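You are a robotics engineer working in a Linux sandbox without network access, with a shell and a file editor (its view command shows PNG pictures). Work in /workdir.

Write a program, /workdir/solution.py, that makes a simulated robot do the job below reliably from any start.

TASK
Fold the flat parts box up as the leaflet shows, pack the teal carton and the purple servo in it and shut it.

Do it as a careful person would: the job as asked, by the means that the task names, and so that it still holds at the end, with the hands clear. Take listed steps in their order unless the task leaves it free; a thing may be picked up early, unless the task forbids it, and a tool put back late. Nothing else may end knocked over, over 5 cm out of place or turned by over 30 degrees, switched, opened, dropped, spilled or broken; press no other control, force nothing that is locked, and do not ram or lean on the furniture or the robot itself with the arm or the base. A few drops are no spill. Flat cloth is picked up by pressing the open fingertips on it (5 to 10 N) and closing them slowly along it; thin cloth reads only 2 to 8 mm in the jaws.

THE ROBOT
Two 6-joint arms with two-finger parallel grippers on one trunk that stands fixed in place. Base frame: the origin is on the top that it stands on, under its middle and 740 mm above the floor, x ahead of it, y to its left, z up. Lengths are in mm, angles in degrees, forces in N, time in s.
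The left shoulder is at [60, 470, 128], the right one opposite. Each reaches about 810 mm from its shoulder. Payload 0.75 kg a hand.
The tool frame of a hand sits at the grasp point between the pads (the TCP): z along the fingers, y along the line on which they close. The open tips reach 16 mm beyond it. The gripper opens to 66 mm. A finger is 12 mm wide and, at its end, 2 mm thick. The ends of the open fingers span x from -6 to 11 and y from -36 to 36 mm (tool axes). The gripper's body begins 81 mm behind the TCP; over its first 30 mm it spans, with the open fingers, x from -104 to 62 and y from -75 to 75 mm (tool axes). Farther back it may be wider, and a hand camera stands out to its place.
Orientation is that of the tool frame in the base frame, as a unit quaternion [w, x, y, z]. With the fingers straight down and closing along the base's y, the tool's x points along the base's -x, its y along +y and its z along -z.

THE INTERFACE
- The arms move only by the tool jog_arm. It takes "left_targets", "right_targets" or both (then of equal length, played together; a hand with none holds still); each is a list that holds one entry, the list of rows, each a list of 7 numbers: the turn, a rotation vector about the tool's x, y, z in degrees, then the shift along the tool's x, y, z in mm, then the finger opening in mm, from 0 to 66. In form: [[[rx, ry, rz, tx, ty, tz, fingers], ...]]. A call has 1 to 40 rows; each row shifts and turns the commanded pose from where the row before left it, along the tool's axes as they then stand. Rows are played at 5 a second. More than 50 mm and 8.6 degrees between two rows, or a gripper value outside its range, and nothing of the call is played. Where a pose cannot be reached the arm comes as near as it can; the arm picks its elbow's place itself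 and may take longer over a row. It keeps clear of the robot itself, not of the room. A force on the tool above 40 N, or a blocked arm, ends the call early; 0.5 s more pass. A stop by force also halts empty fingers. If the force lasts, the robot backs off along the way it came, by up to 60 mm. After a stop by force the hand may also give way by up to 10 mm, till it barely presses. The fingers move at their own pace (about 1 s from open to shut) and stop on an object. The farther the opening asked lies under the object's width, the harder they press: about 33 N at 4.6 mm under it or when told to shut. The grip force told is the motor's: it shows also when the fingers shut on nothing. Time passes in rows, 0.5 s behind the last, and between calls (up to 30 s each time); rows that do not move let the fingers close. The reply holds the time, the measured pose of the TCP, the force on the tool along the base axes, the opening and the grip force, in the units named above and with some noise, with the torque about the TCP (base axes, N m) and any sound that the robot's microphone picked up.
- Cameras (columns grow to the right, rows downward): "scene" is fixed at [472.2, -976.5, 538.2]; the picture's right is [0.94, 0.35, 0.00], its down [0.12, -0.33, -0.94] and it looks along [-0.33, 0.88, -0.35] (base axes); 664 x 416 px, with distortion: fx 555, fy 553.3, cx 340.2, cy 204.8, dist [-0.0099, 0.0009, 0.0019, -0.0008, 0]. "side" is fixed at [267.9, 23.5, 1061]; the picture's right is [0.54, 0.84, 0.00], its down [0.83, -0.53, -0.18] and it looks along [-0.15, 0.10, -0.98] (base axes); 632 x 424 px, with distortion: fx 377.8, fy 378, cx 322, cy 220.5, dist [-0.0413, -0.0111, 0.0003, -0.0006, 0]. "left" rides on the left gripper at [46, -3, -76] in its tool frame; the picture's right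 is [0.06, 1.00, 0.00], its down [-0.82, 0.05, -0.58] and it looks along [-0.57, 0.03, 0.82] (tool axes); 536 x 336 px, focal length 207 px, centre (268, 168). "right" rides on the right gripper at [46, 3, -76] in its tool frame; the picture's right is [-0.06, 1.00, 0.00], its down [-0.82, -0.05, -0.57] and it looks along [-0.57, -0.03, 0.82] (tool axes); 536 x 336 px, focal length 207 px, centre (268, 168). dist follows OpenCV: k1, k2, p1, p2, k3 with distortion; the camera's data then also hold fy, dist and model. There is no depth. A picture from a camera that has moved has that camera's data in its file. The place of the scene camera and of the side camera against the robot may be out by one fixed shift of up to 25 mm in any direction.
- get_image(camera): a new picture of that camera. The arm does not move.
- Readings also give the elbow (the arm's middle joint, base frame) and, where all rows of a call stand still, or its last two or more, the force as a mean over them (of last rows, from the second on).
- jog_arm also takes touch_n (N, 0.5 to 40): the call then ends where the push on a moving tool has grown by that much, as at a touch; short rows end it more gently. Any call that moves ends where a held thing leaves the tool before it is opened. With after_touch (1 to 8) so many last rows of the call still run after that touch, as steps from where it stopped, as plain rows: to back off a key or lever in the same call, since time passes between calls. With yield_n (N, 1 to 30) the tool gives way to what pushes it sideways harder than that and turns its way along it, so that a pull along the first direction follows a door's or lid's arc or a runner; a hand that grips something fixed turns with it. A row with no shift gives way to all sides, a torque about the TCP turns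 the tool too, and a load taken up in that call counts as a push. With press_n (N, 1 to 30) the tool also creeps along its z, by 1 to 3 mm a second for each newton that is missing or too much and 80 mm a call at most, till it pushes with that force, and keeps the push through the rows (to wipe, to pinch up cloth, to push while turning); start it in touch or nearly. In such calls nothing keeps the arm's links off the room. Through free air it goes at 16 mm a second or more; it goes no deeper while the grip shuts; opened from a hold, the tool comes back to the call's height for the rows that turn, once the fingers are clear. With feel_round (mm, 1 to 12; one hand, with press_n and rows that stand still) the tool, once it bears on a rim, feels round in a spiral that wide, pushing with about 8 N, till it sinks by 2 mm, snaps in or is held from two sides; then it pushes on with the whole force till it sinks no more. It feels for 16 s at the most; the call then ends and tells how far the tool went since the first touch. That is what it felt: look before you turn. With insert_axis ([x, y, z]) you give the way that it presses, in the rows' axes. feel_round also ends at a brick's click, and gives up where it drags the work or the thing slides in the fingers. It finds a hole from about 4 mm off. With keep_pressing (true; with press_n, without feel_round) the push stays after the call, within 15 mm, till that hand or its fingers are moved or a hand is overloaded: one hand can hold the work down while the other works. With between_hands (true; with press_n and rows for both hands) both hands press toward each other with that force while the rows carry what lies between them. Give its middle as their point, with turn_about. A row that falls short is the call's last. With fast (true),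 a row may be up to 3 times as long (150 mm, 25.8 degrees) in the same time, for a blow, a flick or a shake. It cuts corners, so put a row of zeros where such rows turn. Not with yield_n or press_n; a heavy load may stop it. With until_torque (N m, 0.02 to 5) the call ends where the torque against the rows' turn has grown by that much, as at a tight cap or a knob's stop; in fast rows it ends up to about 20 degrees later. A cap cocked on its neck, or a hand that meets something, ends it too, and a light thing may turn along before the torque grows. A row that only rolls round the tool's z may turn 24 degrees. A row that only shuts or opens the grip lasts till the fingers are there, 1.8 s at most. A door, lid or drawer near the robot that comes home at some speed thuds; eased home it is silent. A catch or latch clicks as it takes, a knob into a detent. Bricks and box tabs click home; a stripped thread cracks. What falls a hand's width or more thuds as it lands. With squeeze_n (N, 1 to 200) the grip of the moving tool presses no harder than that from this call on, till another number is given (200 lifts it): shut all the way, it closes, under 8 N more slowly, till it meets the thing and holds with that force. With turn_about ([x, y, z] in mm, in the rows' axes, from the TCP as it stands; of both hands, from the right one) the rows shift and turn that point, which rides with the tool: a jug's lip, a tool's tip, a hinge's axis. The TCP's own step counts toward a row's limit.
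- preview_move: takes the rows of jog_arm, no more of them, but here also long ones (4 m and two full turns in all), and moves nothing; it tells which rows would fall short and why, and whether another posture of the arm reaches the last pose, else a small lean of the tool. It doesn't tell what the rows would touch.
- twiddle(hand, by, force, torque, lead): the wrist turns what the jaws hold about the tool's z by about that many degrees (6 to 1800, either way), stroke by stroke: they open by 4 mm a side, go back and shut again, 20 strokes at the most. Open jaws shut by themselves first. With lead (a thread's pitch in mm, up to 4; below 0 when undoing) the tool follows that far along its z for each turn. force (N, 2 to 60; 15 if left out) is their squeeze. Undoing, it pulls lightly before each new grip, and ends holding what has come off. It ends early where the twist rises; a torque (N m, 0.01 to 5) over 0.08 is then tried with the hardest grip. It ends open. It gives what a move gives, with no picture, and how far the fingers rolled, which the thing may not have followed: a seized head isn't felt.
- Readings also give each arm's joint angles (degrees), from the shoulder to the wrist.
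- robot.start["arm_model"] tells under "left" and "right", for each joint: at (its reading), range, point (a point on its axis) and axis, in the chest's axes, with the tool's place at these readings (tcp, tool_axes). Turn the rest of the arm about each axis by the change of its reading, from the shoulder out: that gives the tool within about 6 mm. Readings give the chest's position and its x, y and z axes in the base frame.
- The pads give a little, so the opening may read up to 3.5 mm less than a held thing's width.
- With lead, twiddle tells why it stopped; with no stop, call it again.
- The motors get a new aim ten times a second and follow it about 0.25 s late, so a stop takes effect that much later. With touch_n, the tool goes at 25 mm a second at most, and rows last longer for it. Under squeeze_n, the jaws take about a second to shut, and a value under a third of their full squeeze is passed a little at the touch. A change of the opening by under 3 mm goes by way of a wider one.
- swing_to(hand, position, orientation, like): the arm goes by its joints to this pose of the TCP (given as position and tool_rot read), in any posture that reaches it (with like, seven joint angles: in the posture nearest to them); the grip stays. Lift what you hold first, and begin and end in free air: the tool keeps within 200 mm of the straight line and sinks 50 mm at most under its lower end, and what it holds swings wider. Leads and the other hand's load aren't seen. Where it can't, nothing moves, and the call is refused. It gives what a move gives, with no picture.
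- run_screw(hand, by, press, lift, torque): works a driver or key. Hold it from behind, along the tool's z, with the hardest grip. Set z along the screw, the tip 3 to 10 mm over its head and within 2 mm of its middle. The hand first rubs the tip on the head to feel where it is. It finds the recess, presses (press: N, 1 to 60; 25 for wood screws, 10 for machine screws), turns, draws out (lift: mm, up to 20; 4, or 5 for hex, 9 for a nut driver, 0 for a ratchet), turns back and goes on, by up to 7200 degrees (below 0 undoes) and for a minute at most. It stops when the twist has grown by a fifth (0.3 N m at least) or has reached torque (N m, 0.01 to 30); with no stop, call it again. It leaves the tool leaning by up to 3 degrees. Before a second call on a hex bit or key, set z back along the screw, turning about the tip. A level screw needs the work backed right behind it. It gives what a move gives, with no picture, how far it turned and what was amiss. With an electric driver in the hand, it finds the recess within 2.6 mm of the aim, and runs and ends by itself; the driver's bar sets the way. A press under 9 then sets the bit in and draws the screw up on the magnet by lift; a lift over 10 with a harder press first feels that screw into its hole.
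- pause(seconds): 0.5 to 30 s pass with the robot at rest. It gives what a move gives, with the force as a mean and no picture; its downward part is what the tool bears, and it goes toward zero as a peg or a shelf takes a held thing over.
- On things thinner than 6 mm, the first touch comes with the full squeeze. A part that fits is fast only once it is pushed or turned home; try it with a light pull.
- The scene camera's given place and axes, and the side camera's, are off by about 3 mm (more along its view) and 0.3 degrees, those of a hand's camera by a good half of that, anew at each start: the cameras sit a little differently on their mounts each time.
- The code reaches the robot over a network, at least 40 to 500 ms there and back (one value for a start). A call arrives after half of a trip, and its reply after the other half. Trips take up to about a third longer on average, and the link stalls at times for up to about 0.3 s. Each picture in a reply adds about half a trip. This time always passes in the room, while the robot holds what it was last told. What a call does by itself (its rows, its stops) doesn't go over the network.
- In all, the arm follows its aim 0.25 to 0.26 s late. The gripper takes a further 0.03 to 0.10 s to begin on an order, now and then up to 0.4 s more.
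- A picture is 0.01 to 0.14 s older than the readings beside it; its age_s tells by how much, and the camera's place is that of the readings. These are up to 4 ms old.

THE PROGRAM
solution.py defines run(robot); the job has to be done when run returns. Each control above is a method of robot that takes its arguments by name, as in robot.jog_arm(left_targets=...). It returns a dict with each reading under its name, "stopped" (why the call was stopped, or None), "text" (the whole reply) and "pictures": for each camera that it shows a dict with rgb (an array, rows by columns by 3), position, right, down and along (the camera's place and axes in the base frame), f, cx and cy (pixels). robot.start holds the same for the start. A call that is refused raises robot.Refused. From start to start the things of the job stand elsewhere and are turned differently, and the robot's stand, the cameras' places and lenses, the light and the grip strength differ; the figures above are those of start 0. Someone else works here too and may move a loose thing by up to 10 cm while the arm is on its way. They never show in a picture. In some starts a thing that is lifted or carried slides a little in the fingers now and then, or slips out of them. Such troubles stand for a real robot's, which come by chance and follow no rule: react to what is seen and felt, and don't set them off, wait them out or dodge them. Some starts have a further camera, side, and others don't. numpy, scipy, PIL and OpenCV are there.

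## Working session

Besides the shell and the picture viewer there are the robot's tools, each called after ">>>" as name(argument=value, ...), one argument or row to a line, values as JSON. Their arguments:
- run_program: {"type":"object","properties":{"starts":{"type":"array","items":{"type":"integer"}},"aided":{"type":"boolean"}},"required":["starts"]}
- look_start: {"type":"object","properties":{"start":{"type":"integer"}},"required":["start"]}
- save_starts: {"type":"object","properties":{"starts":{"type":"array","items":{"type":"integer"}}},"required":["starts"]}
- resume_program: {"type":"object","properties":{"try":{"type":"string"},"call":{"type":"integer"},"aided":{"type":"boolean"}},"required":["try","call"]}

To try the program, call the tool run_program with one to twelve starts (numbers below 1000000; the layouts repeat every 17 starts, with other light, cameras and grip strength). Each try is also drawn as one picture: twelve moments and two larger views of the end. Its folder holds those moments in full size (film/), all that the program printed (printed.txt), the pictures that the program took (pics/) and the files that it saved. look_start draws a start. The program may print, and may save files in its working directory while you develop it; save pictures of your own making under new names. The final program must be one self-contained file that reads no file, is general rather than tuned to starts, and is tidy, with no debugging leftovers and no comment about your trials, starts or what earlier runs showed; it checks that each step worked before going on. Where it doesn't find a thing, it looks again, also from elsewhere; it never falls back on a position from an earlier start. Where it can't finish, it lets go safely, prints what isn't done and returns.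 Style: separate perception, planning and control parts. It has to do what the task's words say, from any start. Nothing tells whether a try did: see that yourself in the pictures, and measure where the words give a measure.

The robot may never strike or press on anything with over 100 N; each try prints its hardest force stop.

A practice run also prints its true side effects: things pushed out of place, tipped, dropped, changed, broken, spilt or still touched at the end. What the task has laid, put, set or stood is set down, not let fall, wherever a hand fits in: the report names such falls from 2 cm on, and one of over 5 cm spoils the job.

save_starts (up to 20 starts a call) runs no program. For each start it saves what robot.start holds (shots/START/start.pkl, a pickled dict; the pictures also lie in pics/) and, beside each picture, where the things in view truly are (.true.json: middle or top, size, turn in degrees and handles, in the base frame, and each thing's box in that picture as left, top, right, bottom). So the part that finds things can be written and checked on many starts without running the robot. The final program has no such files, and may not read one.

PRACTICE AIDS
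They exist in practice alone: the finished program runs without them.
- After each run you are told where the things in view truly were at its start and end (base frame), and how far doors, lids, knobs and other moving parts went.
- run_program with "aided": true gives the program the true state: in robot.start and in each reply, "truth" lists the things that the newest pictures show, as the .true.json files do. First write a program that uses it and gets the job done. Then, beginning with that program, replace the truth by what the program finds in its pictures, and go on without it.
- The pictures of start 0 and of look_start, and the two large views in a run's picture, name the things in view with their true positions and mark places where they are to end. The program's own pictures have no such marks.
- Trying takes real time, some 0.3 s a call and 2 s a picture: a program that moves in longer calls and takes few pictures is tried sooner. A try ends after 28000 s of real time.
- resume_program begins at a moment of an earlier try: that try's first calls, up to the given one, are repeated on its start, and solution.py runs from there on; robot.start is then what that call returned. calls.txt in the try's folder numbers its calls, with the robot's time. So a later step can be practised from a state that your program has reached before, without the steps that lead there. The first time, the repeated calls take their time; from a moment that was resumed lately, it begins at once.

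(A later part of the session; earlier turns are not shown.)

View /workdir/tmp/m.png

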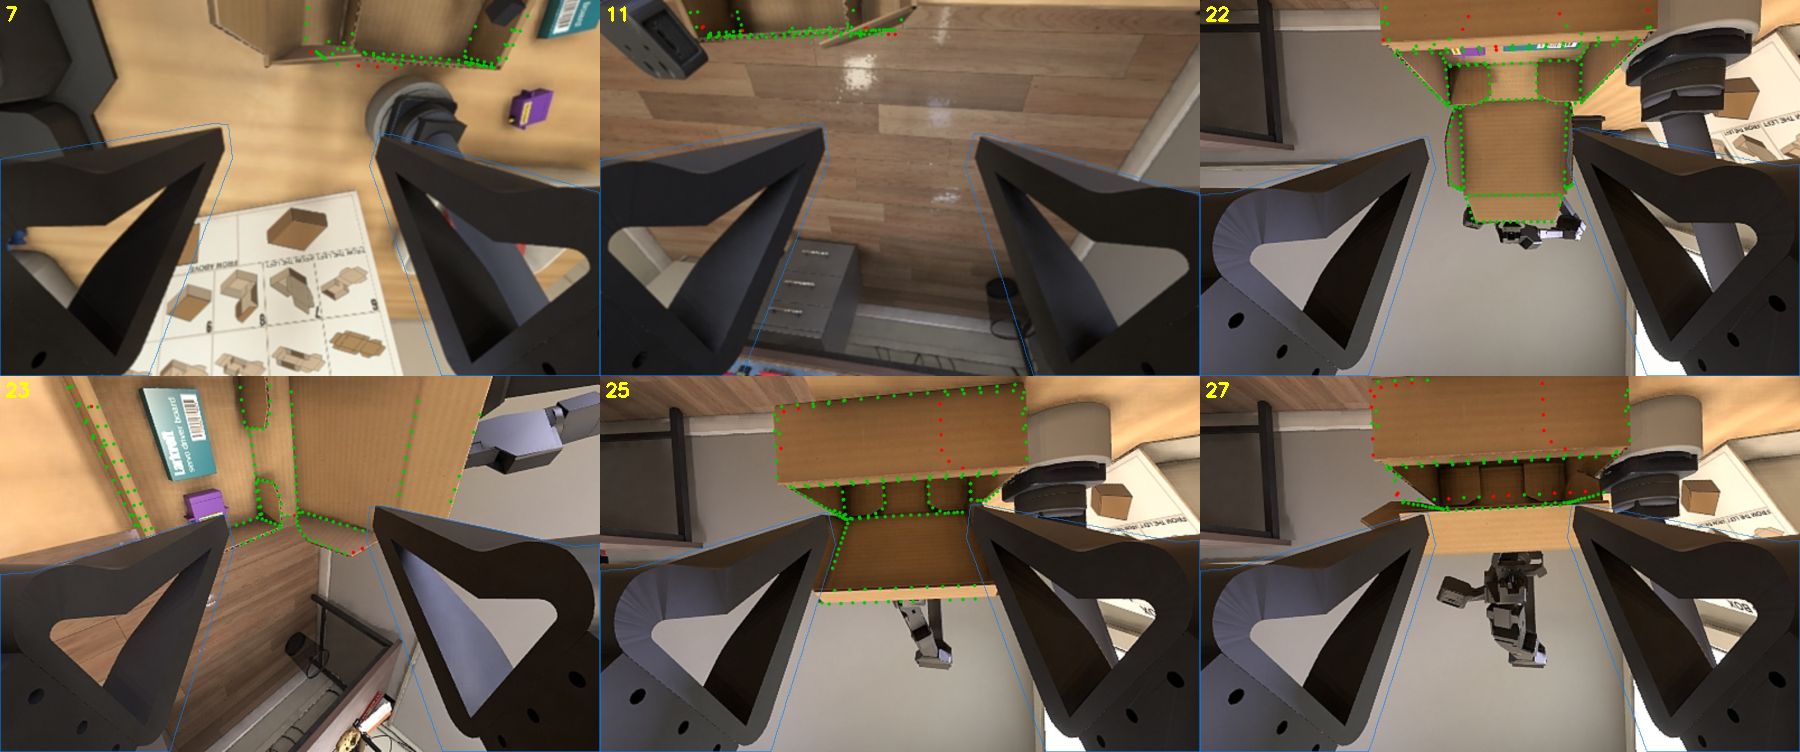

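```bash
cd /workdir; wc -l src/*.py dev/*.py; cat src/s_lid.py
```

```text
    91 src/a_geometry.py
   107 src/b_model.py
   445 src/c_tracker.py
    71 src/d_items.py
   219 src/m_control.py
   217 src/p_plan.py
   200 src/q_pack.py
   402 src/r_fold.py
   291 src/s_lid.py
    42 src/t_job.py
    11 dev/cam.py
   111 dev/dl.py
     7 dev/ed.py
    79 dev/fit0.py
   144 dev/hook.py
    17 dev/kin.py
    29 dev/lib.py
    14 dev/mont.py
    39 dev/ops.py
     8 dev/ov.py
    43 dev/reg0.py
    12 dev/reg1.py
    10 dev/scan.py
    12 dev/t1.py
  2621 total


class Closing(Bench):
    """Back wall, wings, flap and lid."""

    def rock_tray(self, attempt):
        """Rock the tray back by its front wall, so that the table creases the back wall."""
        hand, arms, tracker, station = self.near, self.arms, self.tracker, self.station(160, 25)

        def grip(z, opening, frame=None):
            return self.at((0, -78, z), self.across(hand), opening, frame=frame)

        def tipped(angle):
            axes = turn(-angle * X)
            return grip(26, 0, station.carry(Frame(axes, WALL_Y * Y - axes @ (WALL_Y * Y))))

        self.hover(hand, lambda: grip(115, OPEN), height=200 if attempt else 115)
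        arms.settle(hand, grip(80, 36))
        arms.follow(hand, [grip(27, 36)], step=15)
        arms.move(hand, [Pose(None, 0), STILL])
        self.dev(hand)
        if not 4 < arms.opening(hand) < 16 or self.tip(hand)[2] > 45:
            arms.move(hand, [Pose(None, 36), STILL])
            raise Snag("the fingers missed the front wall")
        arms.follow(hand, [grip(28, 0, station)] * 2, step=15)
        tracker.place_box(*station.origin[:2], heading(station.axes[:, 0]), 6, 3)
        arms.move(hand, [tipped(a) for a in range(7, 85, 7)], step=20)
        self.dev(hand)
        arms.wait(10)
        arms.move(hand, [tipped(a) for a in range(70, 9, -10)], step=25)
        arms.move(hand, [tipped(0), STILL], step=6)
        arms.move(hand, [Pose(None, 36), STILL])
        arms.lift(hand, 150, OPEN)
        tracker.loosen_box(8, 3)
        tracker.expect("lid", 3, 3)
        tracker.doubt("back", -2, 60, 22)
        self.hover(hand, lambda: self.at((0, 60, 190), self.across(hand), OPEN))
        tracker.expect("back", tracker.angle("back"), 3)
        return tracker.angle("back") > 7

    def tip_tray(self):
        self.arms.travel(self.far, self.overview(self.far, 200, 275, 180))
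        self.let_go(self.near)
        self.insist(self.near, "the back wall does not rise", self.rock_tray)

    def hold_floor(self):
        self.hold(self.far, 0, -8, self.across(self.far, -10), opening=40, newtons=22)

    def on_flap(self, hand, back, lid, flap, opening=0, y=316, lean=None, x=0):
        """A grip on the flap's free edge. With `lean`, the hand leans so instead of along the flap."""
        flap = flap if lean is None else 90 - lean - back - lid
        return self.riding("flap", (x, y, 1.5), self.across(hand, 90), opening, {"back": back, "lid": lid, "flap": flap})

    def steer_lid(self, attempt):
        """Take the lid by its flap and steer it: first the lid's crease, then the back wall."""
        hand, arms, tracker = self.near, self.arms, self.tracker

        def reach_for(short):
            slope = tracker.angle("back") + tracker.angle("lid")
            pose = self.riding("flap", (x, 318, 1.5), self.across(hand, min(90, lean + slope)), OPEN, {"flap": 0})
            return Pose(Frame(pose.frame.axes, pose.frame(-short * Z)), OPEN)

        def folded(back, lid, flap=0, **options):
            return self.on_flap(hand, back, lid, flap, x=x, **options)

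        x, lean = 0, 24
        self.hover(hand, lambda: reach_for(75), height=280 if attempt else 250)
        for x, lean in ((0, 24), (25 * self.lane, 22), (45 * self.lane, 18), (54 * self.lane, 14), (56 * self.lane, 8)):
            if arms.reaches(hand, [reach_for(55), reach_for(-10)]):
                break
        log('   flap grip', x, lean)
        arms.settle(hand, reach_for(55), tolerance=5)
        arms.move(hand, [reach_for(0), Pose(None, 0), STILL], step=15)
        self.dev(hand)
        arms.move(hand, [folded(*folds) for folds in ((22, 45), (16, 75), (10, 98))] + [STILL] * 15, step=12)
        self.dev(hand)
        arms.move(hand, [folded(*folds, lean=-8) for folds in ((35, 62), (60, 40), (80, 28), (93, 21))]
                  + [STILL] * 20, step=12)
        self.dev(hand)
        arms.wait(6)
        arms.move(hand, [folded(70, 32, lean=-8), folded(46, 44, 8), Pose(None, OPEN), STILL,
                         folded(46, 44, opening=OPEN, y=375), STILL], step=15)
        tracker.loosen_box(4, 2)
        tracker.expect("back", 46, 4)
        tracker.doubt("lid", -20, 75, 47)
        tracker.expect("flap", 0, 3)
        return self.measure(hand, "lid") > 30

    def raise_back_wall(self):
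        self.arms.travel(self.near, self.at((0, 270, 260), self.across(self.near, 15), OPEN), height=260)
        self.hold_floor()
        self.insist(self.near, "the lid does not rise", self.steer_lid, height=300)

    def twist_wing(self, s):
        """Grip the wing and turn it about its crease."""
        hand, arms, tracker, name = self.near, self.arms, self.tracker, ("wing", s)
        start = tracker.angle(name)

        def grip(y, opening, angle=start, lead=0.0):
            axes = turn(-s * lead * Y) @ np.column_stack([-s * X, -s * Z, -Y])
            return self.riding(name, (s * 129, y, 1.5), axes, opening, {name: angle})

        self.hover(hand, lambda: grip(335, OPEN), height=280)
        arms.settle(hand, grip(300, 50), tolerance=4)
        arms.follow(hand, [grip(249, 50)], step=15)
        arms.move(hand, [Pose(None, 0), STILL])
        arms.move(hand, [grip(249, 0, a, a / 7) for a in range(16, 122, 15) if a > start] + [STILL] * 4, step=12)
        self.dev(hand)
        arms.move(hand, [grip(249, 0, a) for a in (110, 95, 80, 70)]
                  + [Pose(None, 26), STILL, grip(330, 26, 70), grip(345, OPEN, 70), STILL], step=15)
        self.doubt_wing(s, 66)

    def hem_wing(self, s):
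        """With one finger behind the lid, the other pushes the wing over and pinches it flat."""
        hand, arms = self.near, self.arms

        def jaws(x, y=252, opening=OPEN):
            return self.riding("lid", (s * x, y, 1.5), np.column_stack([-s * X, -s * Z, -Y]), opening, {})

        self.hover(hand, lambda: jaws(124, 335), height=280)
        arms.settle(hand, jaws(124, 300), tolerance=4)
        arms.move(hand, [jaws(124)], step=15)
        arms.follow(hand, [jaws(86), jaws(72, opening=54), jaws(63, opening=40)], most=(10, 6, 10))
        self.dev(hand)
        arms.move(hand, [Pose(None, 24), STILL, Pose(None, 12)] + [STILL] * 12)
        self.dev(hand)
        arms.move(hand, [jaws(66, opening=40), STILL, jaws(76), jaws(112), jaws(112, 335), STILL], step=15)
        self.doubt_wing(s, 93)

    def doubt_wing(self, s, likely):
        self.tracker.loosen_box(4, 2)
        for name in ("back", "lid", "flap"):
            self.tracker.expect(name, self.tracker.angle(name), 4)
        self.tracker.doubt(("wing", s), 0, 110, likely)

    def fold_wing(self, s, attempt):
        name = ("wing", s)
        if self.tracker.angle(name) < 50:
            self.twist_wing(s)
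            if self.measure(self.near, name) < 45:
                return False
        self.hem_wing(s)
        return self.measure(self.near, name) > 84 - 3 * attempt

    def at_hinge(self, back, lid, gap=0.0, up=0.0):
        """The upper finger on the lid near its hinge, the lower one ready behind the back wall."""
        tip = self.on_panel("lid", (0, LID_Y + 27, 0), back=back, lid=lid) + (0, gap, up)
        return self.at(tip, self.across(self.near, 51), 36, -Y)

    def behind_hinge(self, gap, up):
        return self.at_hinge(self.tracker.angle("back"), self.tracker.angle("lid"), gap, up)

    def fold_wings(self):
        for s in (-1, 1):
            self.insist(self.near, "a wing of the lid is not folded", self.fold_wing, s, attempts=4, height=300)
        self.arms.travel(self.near, self.behind_hinge(70, 130)._replace(opening=OPEN), height=290)

    def facing_lid(self):
        """A pose from which the far hand sees the raised lid from the front."""
        return self.at((0, -150, 130), self.axes(self.far, 0, -55), OPEN)

    def back_up_hinge(self):
        hand, arms = self.near, self.arms
        self.tracker.loosen_folds(2)
        self.hover(self.far, self.facing_lid)
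        arms.move(hand, [self.behind_hinge(60, 130), self.behind_hinge(50, 50), self.behind_hinge(25, 2)], step=15)
        arms.follow(hand, [self.behind_hinge(8, 0), self.behind_hinge(0, 0)], most=(6, 6, 8))
        self.dev(hand)

    def twist_flap(self, attempt):
        hand, arms, tracker = self.far, self.arms, self.tracker
        self.hover(hand, lambda: self.at((0, -40, 230), self.across(hand, -45), OPEN), height=200)
        back, lid, start = (tracker.angle(name) for name in ("back", "lid", "flap"))
        lean = -max(38, back + lid + start - 90)

        def reach_for(y, short):
            pose = self.riding("flap", (0, y, 1.5), self.across(hand, back + lid + start + lean), OPEN, {})
            return Pose(Frame(pose.frame.axes, pose.frame(-short * Z)))

        arms.move(hand, [reach_for(322, 70), STILL], step=20)
        arms.follow(hand, [reach_for(322, 35), reach_for(316, 0)], step=12)
        self.dev(hand)
        arms.move(hand, [self.on_flap(hand, back, lid, 0, lean=lean), STILL], step=5)
        self.dev(hand)
        arms.move(hand, [self.on_flap(hand, back, lid, a) for a in (50, 65, 80, 95, 110) if a > start], step=10)
        self.dev(hand)
        arms.wait(6)
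        arms.move(hand, [self.on_flap(hand, back, lid, a) for a in (95, 80, 62)]
                  + [Pose(None, 46), STILL, self.on_flap(hand, back, lid, 62, 46, 375)], step=12)
        tracker.loosen_box(10, 3)
        tracker.loosen_folds(2)
        tracker.doubt("flap", -5, 100, 58)
        arms.travel(hand, self.facing_lid(), height=200)
        return self.measure(hand, "flap") > 42

    def bend_flap(self):
        self.back_up_hinge()
        self.insist(self.far, "the lid's flap is not folded", self.twist_flap, height=260)

    def front_finger(self, y, z, opening=36):
        return self.at((0, y, z), self.axes(self.far, 0, -55), opening)

    def tip_lid(self, angle):
        """Roll the near hand about its lower fingertip, so that the upper one moves the lid."""
        tracker, goal = self.tracker, self.arms.goal(self.near)
        box = tracker.box()
        pivot = goal(vec(0, np.sign(goal.axes[:, 1] @ box.axes @ Y) * self.arms.asked[self.near] / 2, TIP))
        rolled = turn(box.axes @ X * np.clip((angle - tracker.angle("lid")) / 1.2, -15, 15))
        self.arms.move(self.near, [Pose(Frame(rolled @ goal.axes, pivot + rolled @ (goal.origin - pivot))), STILL],
                       turn_step=3)
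        tracker.expect("lid", angle, 4)

    def lower_lid(self):
        """The far hand stops the tray; the near one rights the back wall and tips the lid."""
        hand, arms, tracker = self.near, self.arms, self.tracker
        arms.move(self.far, [self.front_finger(-135, 90)], step=20)
        arms.settle(self.far, self.front_finger(-105, 46), tolerance=4)
        arms.follow(self.far, [self.front_finger(-83, 46)])
        arms.follow(hand, [self.at_hinge(back, 52) for back in (55, 66, 76)], most=(6, 8, 8))
        self.dev(hand)
        arms.move(hand, [arms.shifted(hand, tracker.box().axes @ Y * -34)], step=2, touch_n=16)
        self.dev(hand)
        tracker.covered += [("ear", s, 1) for s in (-1, 1)]
        tracker.expect("back", 88, 2)
        tracker.expect("lid", 53, 4)
        self.tip_lid(65)
        self.dev(hand)

    def flap_edge(self):
        return self.on_panel("flap", (0, 341, 0))

    def watch_lid(self):
        """Take the far hand back and look how the lid and its flap stand."""
        hand, tracker = self.far, self.tracker
        self.arms.move(hand, [self.front_finger(-125, max(50, self.tip(hand)[2])),
                              self.front_finger(-150, 115, OPEN), STILL], step=15, free=True)
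        tracker.loosen_box(5, 1.5)
        tracker.expect("back", tracker.angle("back"), 3)
        tracker.doubt("flap", 30, 115, tracker.angle("flap"))
        tracker.doubt("lid", 30, 97, tracker.angle("lid"))
        self.measure(hand, "lid")
        tracker.expect("flap", tracker.angle("flap"), 3)
        log('  edge', ii(self.flap_edge()))

    def push_flap_in(self, attempt):
        """Bend the flap on until its edge slips behind the front wall."""
        hand, arms, tracker = self.far, self.arms, self.tracker
        for _ in range(3):
            self.watch_lid()
            if abs(tracker.angle("back") + tracker.angle("lid") - 155) < 4:
                break
            self.tip_lid(155 - tracker.angle("back"))
        _, y, z = self.on_panel("flap", (0, FLAP_Y + 30, 0))
        arms.settle(hand, self.front_finger(y - 12, z + 6), tolerance=4)
        deeper = 2 * attempt
        arms.follow(hand, [self.front_finger(*point) for point in ((y + 4, z - 2), (-72, max(z - 6, 88)), (deeper - 63, 88))],
                    step=4)
        self.dev(hand)
        for point in ((deeper - 64, 76), (deeper - 67, 68)):
            self.tip_lid(tracker.angle("lid") + 5)
            arms.follow(hand, [self.front_finger(*point)], step=4)
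            self.dev(hand)
        arms.relax(hand)
        tracker.expect("flap", 90, 3)
        self.watch_lid()
        return self.flap_edge()[1] > -82

    def tuck_flap(self):
        self.insist(self.far, "the flap is not tucked in", self.push_flap_in)

    def press_lid(self, attempt):
        hand, arms, tracker = self.far, self.arms, self.tracker
        axes = self.axes(hand, 0, -25)
        arms.move(hand, [self.front_finger(-110, 125)], step=20)
        arms.settle(hand, self.at((0, -58, 120), axes, 36), tolerance=4)
        arms.follow(hand, [self.at((0, -58, z), axes, 36) for z in (90, 78, 68, 62 - 2 * attempt)], step=5)
        self.dev(hand)
        if self.tip(self.near)[2] < 100:
            arms.move(self.near, [arms.shifted(self.near, tracker.box().axes @ vec(0, 25, 30))], step=5)
            arms.lift(self.near, 170)
        arms.wait(3)
        arms.lift(hand, 115)
        tracker.expect("flap", 90, 3)
        tracker.expect("back", 89, 2)
        tracker.doubt("lid", 40, 97, 89)
        arms.move(hand, [self.front_finger(-150, 125, OPEN), STILL], step=20)
        return tracker.angle("back") + self.measure(hand, "lid") > 175

    def shut_lid(self):
        self.insist(self.far, "the lid is not shut", self.press_lid)
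        self.dev(self.far)
```

```bash
cd /workdir; cat src/a_geometry.py src/b_model.py
```

```text
"""Fold the flat parts box, pack the teal carton and the purple servo, and shut the lid.

Parts: geometry, box model, perception, control, planning.
Lengths are in mm, angles in degrees, forces in N.
"""
from collections import namedtuple

import cv2
import numpy as np
from scipy.ndimage import gaussian_filter1d, minimum_filter1d
from scipy.spatial.transform import Rotation

# ======================================================================================
# Geometry
# ======================================================================================

X, Y, Z = np.eye(3)
HANDS = ("left", "right")
TIP = 15.5  # from the TCP to the fingertips
OPEN = 66.0


class Unfinished(Exception):
    """A step of the job cannot be done."""


class Snag(Unfinished):
    """One attempt at a step went wrong; another may do."""


def vec(*values):
    return np.array(values, float)


def norm(v):
    return float(np.linalg.norm(v))


def unit(v):
    return np.asarray(v, float) / np.linalg.norm(v)


def sin(degrees):
    return np.sin(np.radians(degrees))


def cos(degrees):
    return np.cos(np.radians(degrees))


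def heading(v):
    return float(np.degrees(np.arctan2(v[1], v[0])))


def wrap(degrees, period=360.0):
    return (degrees + period / 2) % period - period / 2


def turn(rotation_vector):
    """The rotation matrix of a rotation vector in degrees."""
    return cv2.Rodrigues(np.radians(np.asarray(rotation_vector, float)))[0]


def rotation_vector(matrix):
    return Rotation.from_matrix(matrix).as_rotvec(degrees=True)


class Frame(namedtuple("Frame", "axes origin")):
    """A rigid placement; calling it maps points from inside it to outside."""

    def __call__(self, points):
        return np.asarray(points, float) @ self.axes.T + self.origin

    def inside(self, points):
        return (np.asarray(points, float) - self.origin) @ self.axes

    def carry(self, inner):
        return Frame(self.axes @ inner.axes, self(inner.origin))

    def relative(self, outer):
        return Frame(self.axes.T @ outer.axes, self.inside(outer.origin))


BASE = Frame(np.eye(3), np.zeros(3))


def tool_frame(reading, hand):
    w, x, y, z = reading[hand + "_tool_rot"]
    return Frame(Rotation.from_quat([x, y, z, w]).as_matrix(), vec(*reading[hand + "_position"]))


# ======================================================================================
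# Box model
#
# Box frame: origin on the table under the middle of the floor, X to the right side,
# Y towards the lid, Z up. Outlines are those of the flat blank.
# ======================================================================================

BOARD = 3.0
SIDE_X, WALL_Y, EAR_Y = 91.5, 81.5, 78.2
WALL = 58.5
SIDE_EDGE, INNER_EDGE = 150.0, 202.0
LID_Y, FLAP_Y, WING_X = 139.5, 292.3, 86.0

# The outline starts and ends on the hinge; `cut` lists which of its edges are free.
Panel = namedtuple("Panel", "parent outward hinge outline cut")


def build_panels():
    def across(parent, sign, near, far, widths, cut):
        a, b = widths
        outline = [(-a, sign * near), (-b, sign * far), (b, sign * far), (a, sign * near)]
        return Panel(parent, sign * Y, near, outline, cut)

    panels = {"floor": across(None, 1, -WALL_Y, WALL_Y, (SIDE_X, SIDE_X), ())}
    for s in (-1, 1):
        side = [(SIDE_X, -EAR_Y), (SIDE_EDGE, -EAR_Y), (SIDE_EDGE, EAR_Y), (SIDE_X, EAR_Y)]
        panels["side", s] = Panel("floor", s * X, SIDE_X, [(s * x, y) for x, y in side], (1,))
        for t in (-1, 1):
            ear = [(93.5, EAR_Y), (93.5, 137), (138, 137), (148.5, 117), (148.5, EAR_Y)]
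            outline = [(s * x, t * y) for x, y in ear]
            panels["ear", s, t] = Panel(("side", s), t * Y, EAR_Y, outline, range(4))
    panels["front"] = across("floor", -1, WALL_Y, 140, (SIDE_X, SIDE_X), (0, 2))
    panels["top"] = across("front", -1, 140, 146.6, (88, 88), ())
    panels["inner"] = across("top", -1, 146.6, INNER_EDGE, (88, 86), range(3))
    panels["back"] = across("floor", 1, WALL_Y, LID_Y, (SIDE_X, SIDE_X), (0, 2))
    panels["lid"] = across("back", 1, LID_Y, FLAP_Y, (WING_X, WING_X), ())
    panels["flap"] = across("lid", 1, FLAP_Y, 341, (82, 71), range(3))
    for s in (-1, 1):
        wing = [(WING_X, 144), (104, 152), (123, 174), (136, 200), (136, 266), (WING_X, 284)]
        panels["wing", s] = Panel("lid", s * X, WING_X, [(s * x, y) for x, y in wing], range(5))
    return panels


PANELS = build_panels()
NAMES = list(PANELS)


def panel_frames(angles):
    """Where each panel lies in the box frame, for a list of fold angles in NAMES order."""
    frames = {}
    for (name, panel), angle in zip(PANELS.items(), angles):
        pivot = panel.outward * panel.hinge + Z * BOARD / 2
        axes = turn(angle * vec(panel.outward[1], -panel.outward[0], 0))
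        fold = Frame(axes, pivot - axes @ pivot)
        frames[name] = frames[panel.parent].carry(fold) if panel.parent else fold
    return frames


def family(name):
    """The indices of a panel and of all that hang on it."""
    members = [NAMES.index(name)]
    for child, panel in PANELS.items():
        if panel.parent == name:
            members += family(child)
    return members


def build_edges(spacing=12.0):
    """Short pieces of all creases and cut edges: middle, span, outward, panel, is-crease."""
    pieces = []
    for index, panel in enumerate(PANELS.values()):
        corners = np.array([(x, y, BOARD / 2) for x, y in panel.outline])
        lines = [(corners[i], corners[i + 1], False) for i in panel.cut]
        if panel.parent:
            lines.append((corners[-1], corners[0], True))
        for a, b, crease in lines:
            count = max(1, round(norm(b - a) / spacing))
            outward = unit(np.cross(b - a, Z))
            outward *= np.sign(outward @ (a - corners.mean(0)))
            for i in range(count):
                pieces.append((a + (b - a) * (i + 0.5) / count, (b - a) / count, outward,
                               index, crease))
    columns = [np.array(column) for column in zip(*pieces)]
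    return namedtuple("Edges", "middle span outward panel crease")(*columns)


EDGES = build_edges()


def hidden_by_panels(points, eye, frames):
    """Which points (box frame) lie behind some panel, seen from the eye."""
    hidden = np.zeros(len(points), bool)
    for name, panel in PANELS.items():
        start, ends = frames[name].inside(eye), frames[name].inside(points)
        height, heights = start[2] - BOARD / 2, ends[:, 2] - BOARD / 2
        behind = heights * np.sign(height) < -BOARD / 2 - 1
        if not behind.any():
            continue
        share = height / (height - heights[behind])
        hits = start[:2] + share[:, None] * (ends[behind, :2] - start[:2])
        corners = np.array(panel.outline)
        sides, offsets = np.roll(corners, -1, 0) - corners, hits[:, None] - corners
        cross = sides[:, 0] * offsets[..., 1] - sides[:, 1] * offsets[..., 0]
        hidden[behind] |= (cross > 0).all(1) | (cross < 0).all(1)
    return hidden
```

```bash
cd /workdir; cat src/m_control.py src/p_plan.py
```

```text
# ======================================================================================
# Control
# ======================================================================================

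# A true tool frame in the base frame and a finger opening; None keeps the one before.
Pose = namedtuple("Pose", "frame opening", defaults=(None, None))
STILL = Pose()
WRIST, REACH = 200.0, 588.0  # from the wrist to the TCP, and at most to the shoulder


class Arms:
    """Moves the hands to true poses, allowing for the errors that the tracker has seen."""

    def __init__(self, robot, tracker, reading):
        self.robot, self.tracker, self.reading = robot, tracker, reading
        self.aim = {hand: tool_frame(reading, hand) for hand in HANDS}
        self.asked = {hand: OPEN for hand in HANDS}
        self.last_shot = dict(self.aim)
        self.mount_errors = {hand: [] for hand in HANDS}
        self.pressing = {}
        self.clicks = 0
        self.shoulder = {hand: vec(*robot.start["arm_model"][hand]["point"][1]) + reading["chest position"]
                         for hand in HANDS}

    def tool(self, hand):
        return self.tracker.true_tool(hand, tool_frame(self.reading, hand))

    def goal(self, hand):
        return self.tracker.true_tool(hand, self.aim[hand])

    def opening(self, hand):
        return self.reading[hand + "_gripper_width"]

    def force(self, hand):
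        return vec(*self.reading[hand + "_ft_force"])

    def roll(self, hand, frame):
        """How far the wrist is rolled from its middle, where the camera faces the shoulder."""
        home = self.shoulder[hand] - frame(vec(0, 0, -WRIST))
        return wrap(heading(frame.axes[:, 0]) - heading(home))

    def raised(self, hand, frame, height):
        """The frame at this height, or as high as the arm reaches there."""
        wrist = frame(vec(0, 0, -WRIST)) - self.shoulder[hand]
        spare = np.sqrt(max(0.0, REACH ** 2 - wrist[:2] @ wrist[:2])) - wrist[2]
        return Frame(frame.axes, frame.origin + Z * min(height - frame.origin[2], max(spare, 0.0)))

    def rows(self, hand, poses, step, turn_step):
        """Rows that lead through the poses, and the aim and opening at their end."""
        here, opening, rows = self.aim[hand], self.asked[hand], []
        for pose in poses:
            there = here if pose.frame is None else self.tracker.read_tool(hand, pose.frame)
            wanted = opening if pose.opening is None else float(np.clip(pose.opening, 0, OPEN))
            shift, twist = there.origin - here.origin, rotation_vector(here.axes.T @ there.axes)
            count = int(max(1, np.ceil(norm(shift) / step), np.ceil(norm(twist) / turn_step)))
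            for i in range(count):
                axes = here.axes @ turn(twist * i / count)
                rows.append([*map(float, twist / count), *map(float, shift @ axes / count), wanted])
            here, opening = there, wanted
        return rows, here, opening

    def move(self, hand, poses, step=40.0, turn_step=8.0, free=False, **options):
        """Play the poses; tells whether the hand was neither stopped nor held short."""
        rows, aim, self.asked[hand] = self.rows(hand, poses, step, turn_step)
        for first in range(0, len(rows), 40):
            self.reading = self.robot.jog_arm(**{hand + "_targets": [rows[first:first + 40]]},
                                              **options)
            self.clicks += str(self.reading.get("heard")).count("click")
            if self.reading["stopped"] or "out of reach" in self.reading["text"]:
                self.aim[hand] = tool_frame(self.reading, hand)
                for other in set(self.pressing) - {hand} if self.reading["stopped"] else ():
                    self.press_anew(other)
                return False
        lag = tool_frame(self.reading, hand).origin - aim.origin
        if "press_n" in options:
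            axis = aim.axes @ options["insert_axis"]
            aim = Frame(aim.axes, aim.origin + axis * (lag @ axis + 4))
        elif free:
            aim = Frame(aim.axes, aim.origin + 0.4 * lag)
        self.aim[hand] = aim
        return True

    def reaches(self, hand, poses):
        rows = self.rows(hand, poses, 150, 30)[0]
        return "fall short" not in self.robot.preview_move(**{hand + "_targets": [rows]})["text"]

    def is_near(self, hand, frame, distance=25.0):
        offset = frame.relative(self.tool(hand))
        return norm(offset.origin) < distance and norm(rotation_vector(offset.axes)) < 12

    def travel(self, hand, pose, height=130.0):
        """Up, across and down to a pose, rolling the wrist the way that it has room for."""
        there = pose.frame
        for _ in range(2):
            here, top = self.goal(hand), max(height, there.origin[2])
            path = [Pose(self.raised(hand, here, top))] if here.origin[2] < top - 5 else []
            rolled = self.roll(hand, there) - self.roll(hand, here)
            if abs(rolled) > 130:
                halfway = Frame(turn(rolled / 2 * Z) @ here.axes, (here.origin + there.origin) / 2)
                path.append(Pose(self.raised(hand, halfway, top)))
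            path += [Pose(self.raised(hand, there, top), pose.opening), pose, STILL]
            if self.move(hand, path, step=48, free=True) or self.is_near(hand, there, 15):
                return
            if "can't take that pose" in self.reading["text"]:
                self.unwind(hand, self.raised(hand, there, top))
        raise Snag(f"the {hand} hand could not get to its place")

    def unwind(self, hand, frame):
        """Go to a frame by the joints, back into the arm's usual posture."""
        read = self.tracker.read_tool(hand, frame)
        x, y, z, w = map(float, Rotation.from_matrix(read.axes).as_quat())
        like = list(self.reading[hand + "_joint angles"])
        like[4:] = 0.0, 60.0, 0.0
        try:
            self.reading = self.robot.swing_to(hand=hand, position=list(map(float, read.origin)),
                                               orientation=[w, x, y, z], like=like)
        except self.robot.Refused:
            return
        self.aim[hand] = tool_frame(self.reading, hand) if self.reading["stopped"] else read

    def lift(self, hand, height=130.0, opening=None):
        self.pressing.pop(hand, None)
        here = self.goal(hand)
        rise = max(0.0, self.raised(hand, here, height).origin[2] - here.origin[2])
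        self.move(hand, [self.shifted(hand, Z * min(rise, 20)), self.shifted(hand, Z * rise, opening)],
                  step=25, free=True)

    def settle(self, hand, pose, tolerance=2.5):
        """Go to a pose in free air and take out what the soft joints leave of the way."""
        done = self.move(hand, [pose], step=25)
        for _ in range(2):
            lag = self.tool(hand).origin - pose.frame.origin
            if not done or norm(lag) < tolerance:
                break
            self.aim[hand] = Frame(self.aim[hand].axes, self.aim[hand].origin + 0.8 * lag)
            done = self.move(hand, [pose])
        if not done and not self.is_near(hand, pose.frame, 10):
            raise Snag(f"the {hand} hand was held up on its way")

    def follow(self, hand, poses, most=(12, 12, 32), gain=0.7, step=6.0):
        """Go through the poses one by one, leading the soft arm by what it has lagged."""
        lead, most = self.goal(hand).origin - self.tool(hand).origin, vec(*most)
        for pose in poses:
            led = Frame(pose.frame.axes, pose.frame.origin + lead.clip(-most, most))
            done = self.move(hand, [Pose(led, pose.opening)], step=step, turn_step=4)
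            lead = (lead.clip(-most, most) + gain * (pose.frame.origin - self.tool(hand).origin)) * done

    def relax(self, hand):
        """Command the place where the hand is, so that it stops pushing."""
        self.move(hand, [Pose(Frame(self.goal(hand).axes, self.tool(hand).origin))], step=15)

    def press(self, hand, newtons, poses, direction=-Z, **options):
        axis = self.goal(hand).axes.T @ unit(direction)
        return self.move(hand, poses, press_n=newtons, insert_axis=list(map(float, axis)), **options)

    def eased(self, hand, direction):
        """A push downward also shoves the tip away from the shoulder; this one does not."""
        home = unit((self.shoulder[hand] - self.tool(hand).origin) * [1, 1, 0])
        return direction + 0.25 * max(0.0, -direction[2]) * home

    def downward(self, hand):
        return self.eased(hand, -Z)

    def keep_pressing(self, hand, newtons, rows):
        """Press down and stay so; the push is renewed when the other hand's stop ends it."""
        self.pressing.pop(hand, None)
        if rows:
            self.press(hand, 7, [STILL] * rows, self.downward(hand))
        self.press(hand, newtons / 2, [STILL] * 2, self.downward(hand), keep_pressing=True)
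        for _ in range(3):
            if not self.press(hand, newtons, [STILL] * 4, self.downward(hand), keep_pressing=True):
                newtons *= 0.75
            elif self.force(hand)[2] > 0.9 * newtons:
                break
        log('   holds', hand, newtons, ii(self.force(hand)))
        self.pressing[hand] = newtons

    def press_anew(self, hand):
        """A stop has ended the hand's push and left it sagging: right it and press again."""
        axes, newtons = self.goal(hand).axes, self.pressing.pop(hand)
        self.aim[hand] = tool_frame(self.reading, hand)
        self.press(hand, 7, [Pose(Frame(axes, self.tool(hand).origin)), STILL, STILL], self.downward(hand))
        self.keep_pressing(hand, newtons, 0)

    def slide(self, hand, shift):
        """Draw pressing fingertips over the table, leading the soft arm until they are there."""
        def level(v):
            return v * [1, 1, 0]

        def press_towards(step):
            self.press(hand, 6, [self.shifted(hand, step), STILL], self.downward(hand), step=9)

        goal = self.tool(hand)(Z * TIP) + shift
        press_towards(level(self.tool(hand).origin - self.goal(hand).origin) + shift + 6 * unit(shift))
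        for _ in range(4):
            rest = level(goal - self.tool(hand)(Z * TIP))
            if norm(rest) < 3.5:
                break
            press_towards(unit(rest) * min(norm(rest) + 2, 12))
        log('   slid', ii(shift[:2]), 'rest', ii(rest[:2]), 'lead', ii(self.goal(hand).origin - self.tool(hand).origin), ii(self.force(hand)))
        press_towards(0.8 * level(self.tool(hand).origin - self.goal(hand).origin))
        return shift - level(goal - self.tool(hand)(Z * TIP))

    def shifted(self, hand, shift, opening=None):
        goal = self.goal(hand)
        return Pose(Frame(goal.axes, goal.origin + shift), opening)

    def wait(self, seconds):
        self.reading = self.robot.pause(seconds=seconds)

    def shot(self, hand):
        now, before = tool_frame(self.reading, hand), self.last_shot[hand]
        self.tracker.loosen_hand(hand, norm(now.origin - before.origin),
                                 norm(rotation_vector(now.axes.T @ before.axes)))
        self.last_shot[hand] = now
        picture = self.robot.get_image(camera=hand)["pictures"][hand]
        return Shot(hand, picture, self.reading, self.mount_errors[hand])




# ======================================================================================
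# Planning
# ======================================================================================


class Bench:
    """Poses and moves that all steps share. The near hand is on the lid's side of the box,
    the far hand on the side of the front wall."""

    def __init__(self, robot, reading):
        self.tracker = Tracker()
        self.arms = Arms(robot, self.tracker, reading)
        self.near, self.far = HANDS
        self.lane = 1.0  # the sign of y on the near hand's half of the table
        self.sightings = {}
        self.carried = None
        self.grip_height = 0.0

    # ---- poses in the box frame

    def axes(self, hand, lean_x=0.0, lean_y=0.0, roll=0.0):
        """Tool axes whose body leans towards +X and +Y; unrolled, it closes along X."""
        home = 1 if hand == self.near else -1
        upright = np.column_stack([home * Y, home * X, -Z])
        return turn([-lean_y, lean_x, 0]) @ turn(roll * Z) @ upright

    def across(self, hand, lean_y=0.0):
        """Tool axes that close along Y, with the gripper's bracket away from the mast."""
        home = 1 if hand == self.near else -1
        return self.axes(hand, 0, lean_y, 90 * home * self.lane)

    def at(self, tip, axes, opening, towards=None, frame=None):
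        """The pose that has the fingertips at a point of the box frame: their middle, or
        the one finger that lies in the direction `towards`."""
        finger = 0 if towards is None else np.sign(axes[:, 1] @ towards)
        tool = Frame(axes, np.asarray(tip, float) - axes @ vec(0, finger * opening / 2, TIP))
        return Pose((frame or self.tracker.box()).carry(tool), opening)

    def view(self, hand, x, y, z=100, lean_y=0.0):
        return lambda: self.at((x, y, z), self.axes(hand, 0, lean_y), OPEN)

    def on_panel(self, name, point, **folds):
        """Where a point of the flat blank lies in the box frame with these folds changed."""
        angles = [folds.get(each, self.tracker.angle(each)) for each in NAMES]
        return panel_frames(angles)[name](point)

    def riding(self, name, tip, axes, opening, folds):
        """A pose that rides on a panel, given in the flat blank, with these folds changed."""
        angles = [folds.get(each, self.tracker.angle(each)) for each in NAMES]
        return self.at(tip, axes, opening, frame=self.tracker.box().carry(panel_frames(angles)[name]))

    def tip(self, hand, towards=None):
        tool = self.tracker.box().relative(self.arms.tool(hand))
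        finger = 0 if towards is None else np.sign(tool.axes[:, 1] @ towards)
        return tool(vec(0, finger * self.arms.opening(hand) / 2, TIP))

    def station(self, x, y):
        """A place for the box, with its lid towards the near arm."""
        return Frame(turn((90 - self.lane * 90) * Z), vec(x, self.lane * y, 0))

    def askew(self, station):
        return wrap(heading(station.axes[:, 0]) - self.tracker.state[5])

    def overview(self, hand, x=130, y=250, z=195):
        """A pose that looks down on the hand's own half of the table."""
        side = 1 if hand == "left" else -1
        axes = turn(side * 8 * X) @ np.column_stack([side * Y, side * X, -Z])
        return self.at((x, side * y, z), axes, OPEN, frame=BASE)

    # ---- looking

    def look(self, hand):
        held = self.arms.pressing or self.arms.asked[self.near] == 0
        return self.tracker.correct(self.arms.shot(hand), loose=not held)

    def look_again(self, hand):
        """The box was not recognised: look from higher up and farther back."""
        back = self.tracker.box().axes @ (Y if hand == self.near else -Y)
        for _ in range(3):
            goal = self.arms.goal(hand)
            higher = self.arms.raised(hand, goal, goal.origin[2] + 45)
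            self.arms.move(hand, [Pose(higher), Pose(Frame(goal.axes, higher.origin + 25 * back), OPEN), STILL],
                           free=True)
            self.tracker.loosen_folds(4)
            if self.tracker.correct(self.arms.shot(hand), loose=True):
                return
        raise Snag("the box is not to be seen")

    def hover(self, hand, pose, height=130.0):
        """Go to a pose that depends on where the box is, until a look from there agrees."""
        lost = False
        for _ in range(4):
            aimed = pose()
            self.arms.travel(hand, aimed, height)
            if not self.look(hand) and not lost:
                lost = True
                self.look_again(hand)
            elif norm(pose().frame.origin - aimed.frame.origin) < 30:
                return
        raise Snag("the box does not stay in one place")

    def measure(self, hand, name, views=()):
        """Look from here, then from other places, until a doubted fold's angle is clear."""
        self.look(hand)
        for view in views:
            if name not in self.tracker.votes:
                break
            self.arms.travel(hand, view(), height=100)
            self.look(hand)
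        self.tracker.expect(name, self.tracker.angle(name), 4 if name in self.tracker.votes else 2)
        return self.tracker.angle(name)

    def insist(self, hand, failure, step, *arguments, attempts=3, height=130.0):
        """Repeat a step, which is told the attempt's number, until it reports success."""
        for attempt in range(attempts):
            try:
                if step(*arguments, attempt):
                    return
            except Snag as snag:
                log('  SNAG', snag)
                if attempt == attempts - 1:
                    raise Unfinished(f"{failure}: {snag}") from snag
                if self.carried:
                    self.set_down()
                self.arms.lift(hand, height, OPEN)
                self.tracker.loosen_box(8, 2)
        raise Unfinished(failure)

    # ---- holding and moving the blank

    def park(self, hand):
        """Back to the hand's own end of the box, out of the other's way."""
        home = 1 if hand == self.near else -1
        self.arms.travel(hand, self.view(hand, 0, 150 if home > 0 else -230, 150, home * 10)())

    def hold(self, hand, x, y, axes, opening, newtons):
        """Press the blank to the table and keep it so."""
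        self.hover(hand, lambda: self.at((x, y, 85), axes, OPEN))
        self.arms.move(hand, [self.at((x, y, 80), axes, opening), STILL, STILL,
                              self.at((x, y, 16), axes, opening)], step=20)
        self.arms.keep_pressing(hand, newtons, 7)
        self.tracker.loosen_box(6, 1.5)

    def let_go(self, hand):
        if self.arms.asked[hand] == 0:
            self.arms.relax(hand)
            self.arms.move(hand, [Pose(None, 40), STILL])
        self.arms.lift(hand)
        self.tracker.loosen_box(10, 2)

    def set_down(self):
        """Lower what is held until it bears, then let it go."""
        hand, arms = self.far, self.arms
        for _ in range(3):
            before = arms.tool(hand).origin[2]
            arms.press(hand, 4, [STILL] * 6, arms.downward(hand))
            if before - arms.tool(hand).origin[2] < 2.5:
                break
        log('  set down', ii(arms.tool(hand)(Z * TIP)), ii(arms.force(hand)))
        arms.relax(hand)
        arms.move(hand, [Pose(None, arms.opening(hand) + 16), STILL, arms.shifted(hand, Z * 30)], step=10)
        self.carried = None
        arms.lift(hand, 115, OPEN)

    def drag(self, hand, station, tolerance=8):
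        """Pull the box to a station under the fingertips that hold it."""
        arms, newtons = self.arms, self.arms.pressing[hand]
        shift = (station.origin - self.tracker.box().origin) * [1, 1, 0]
        if norm(shift) > tolerance:
            self.tracker.state[:3] += arms.slide(hand, shift)
            self.tracker.loosen_box(4, 2)
            arms.keep_pressing(hand, newtons, 0)

    def nudge(self, spot, shift):
        """Draw the blank along under one fingertip of the near hand; tells how far it went.
        `shift` is asked for once the hand has had a look."""
        hand, arms = self.near, self.arms

        def finger(z):
            return self.at((*spot, z), self.axes(hand, -6 * self.lane), OPEN, -self.lane * X)

        self.hover(hand, lambda: finger(90), height=90)
        wanted = shift() * [1, 1, 0]
        if norm(wanted) < 10:
            return 0 * wanted
        arms.move(hand, [finger(14)], step=20)
        arms.press(hand, 6, [STILL] * 6, arms.downward(hand))
        moved = arms.slide(hand, wanted)
        arms.lift(hand, 90)
        return moved

    def slide_box(self, station, pivot):
        """Bring one point of the blank to where it belongs at a station."""
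        for _ in range(4):
            moved = self.nudge((-25 * self.lane, 35), lambda: station(pivot) - self.tracker.box()(pivot))
            self.tracker.state[:3] += moved
            self.tracker.loosen_box(min(6, norm(moved)), min(3, norm(moved)))
            if norm((station(pivot) - self.tracker.box()(pivot))[:2]) < 12:
                return
        raise Snag("the blank does not slide to the work place")

    def square(self, station):
        """Turn the blank about the far hand's fingertips until it lies as the station does."""
        tracker, spot = self.tracker, vec(-35 * self.lane, 110, 0)
        for _ in range(3):
            if abs(self.askew(station)) < 4.5:
                return
            self.arms.keep_pressing(self.far, 7, 0)
            pivot = self.tip(self.far) * [1, 1, 0]
            moved = self.nudge(spot[:2], lambda: (station.axes - tracker.box().axes) @ (spot - pivot))
            lever = tracker.box().axes @ (spot - pivot)
            yaw = tracker.state[5] + wrap(heading(lever + moved) - heading(lever))
            tracker.place_box(*(tracker.box()(pivot) - turn(yaw * Z) @ pivot)[:2], yaw, 8, 3)
            self.hover(self.near, self.view(self.near, 0, 70), height=100)
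            log('   squared', ii(tracker.state[[0, 1, 5]]), true_box())
```

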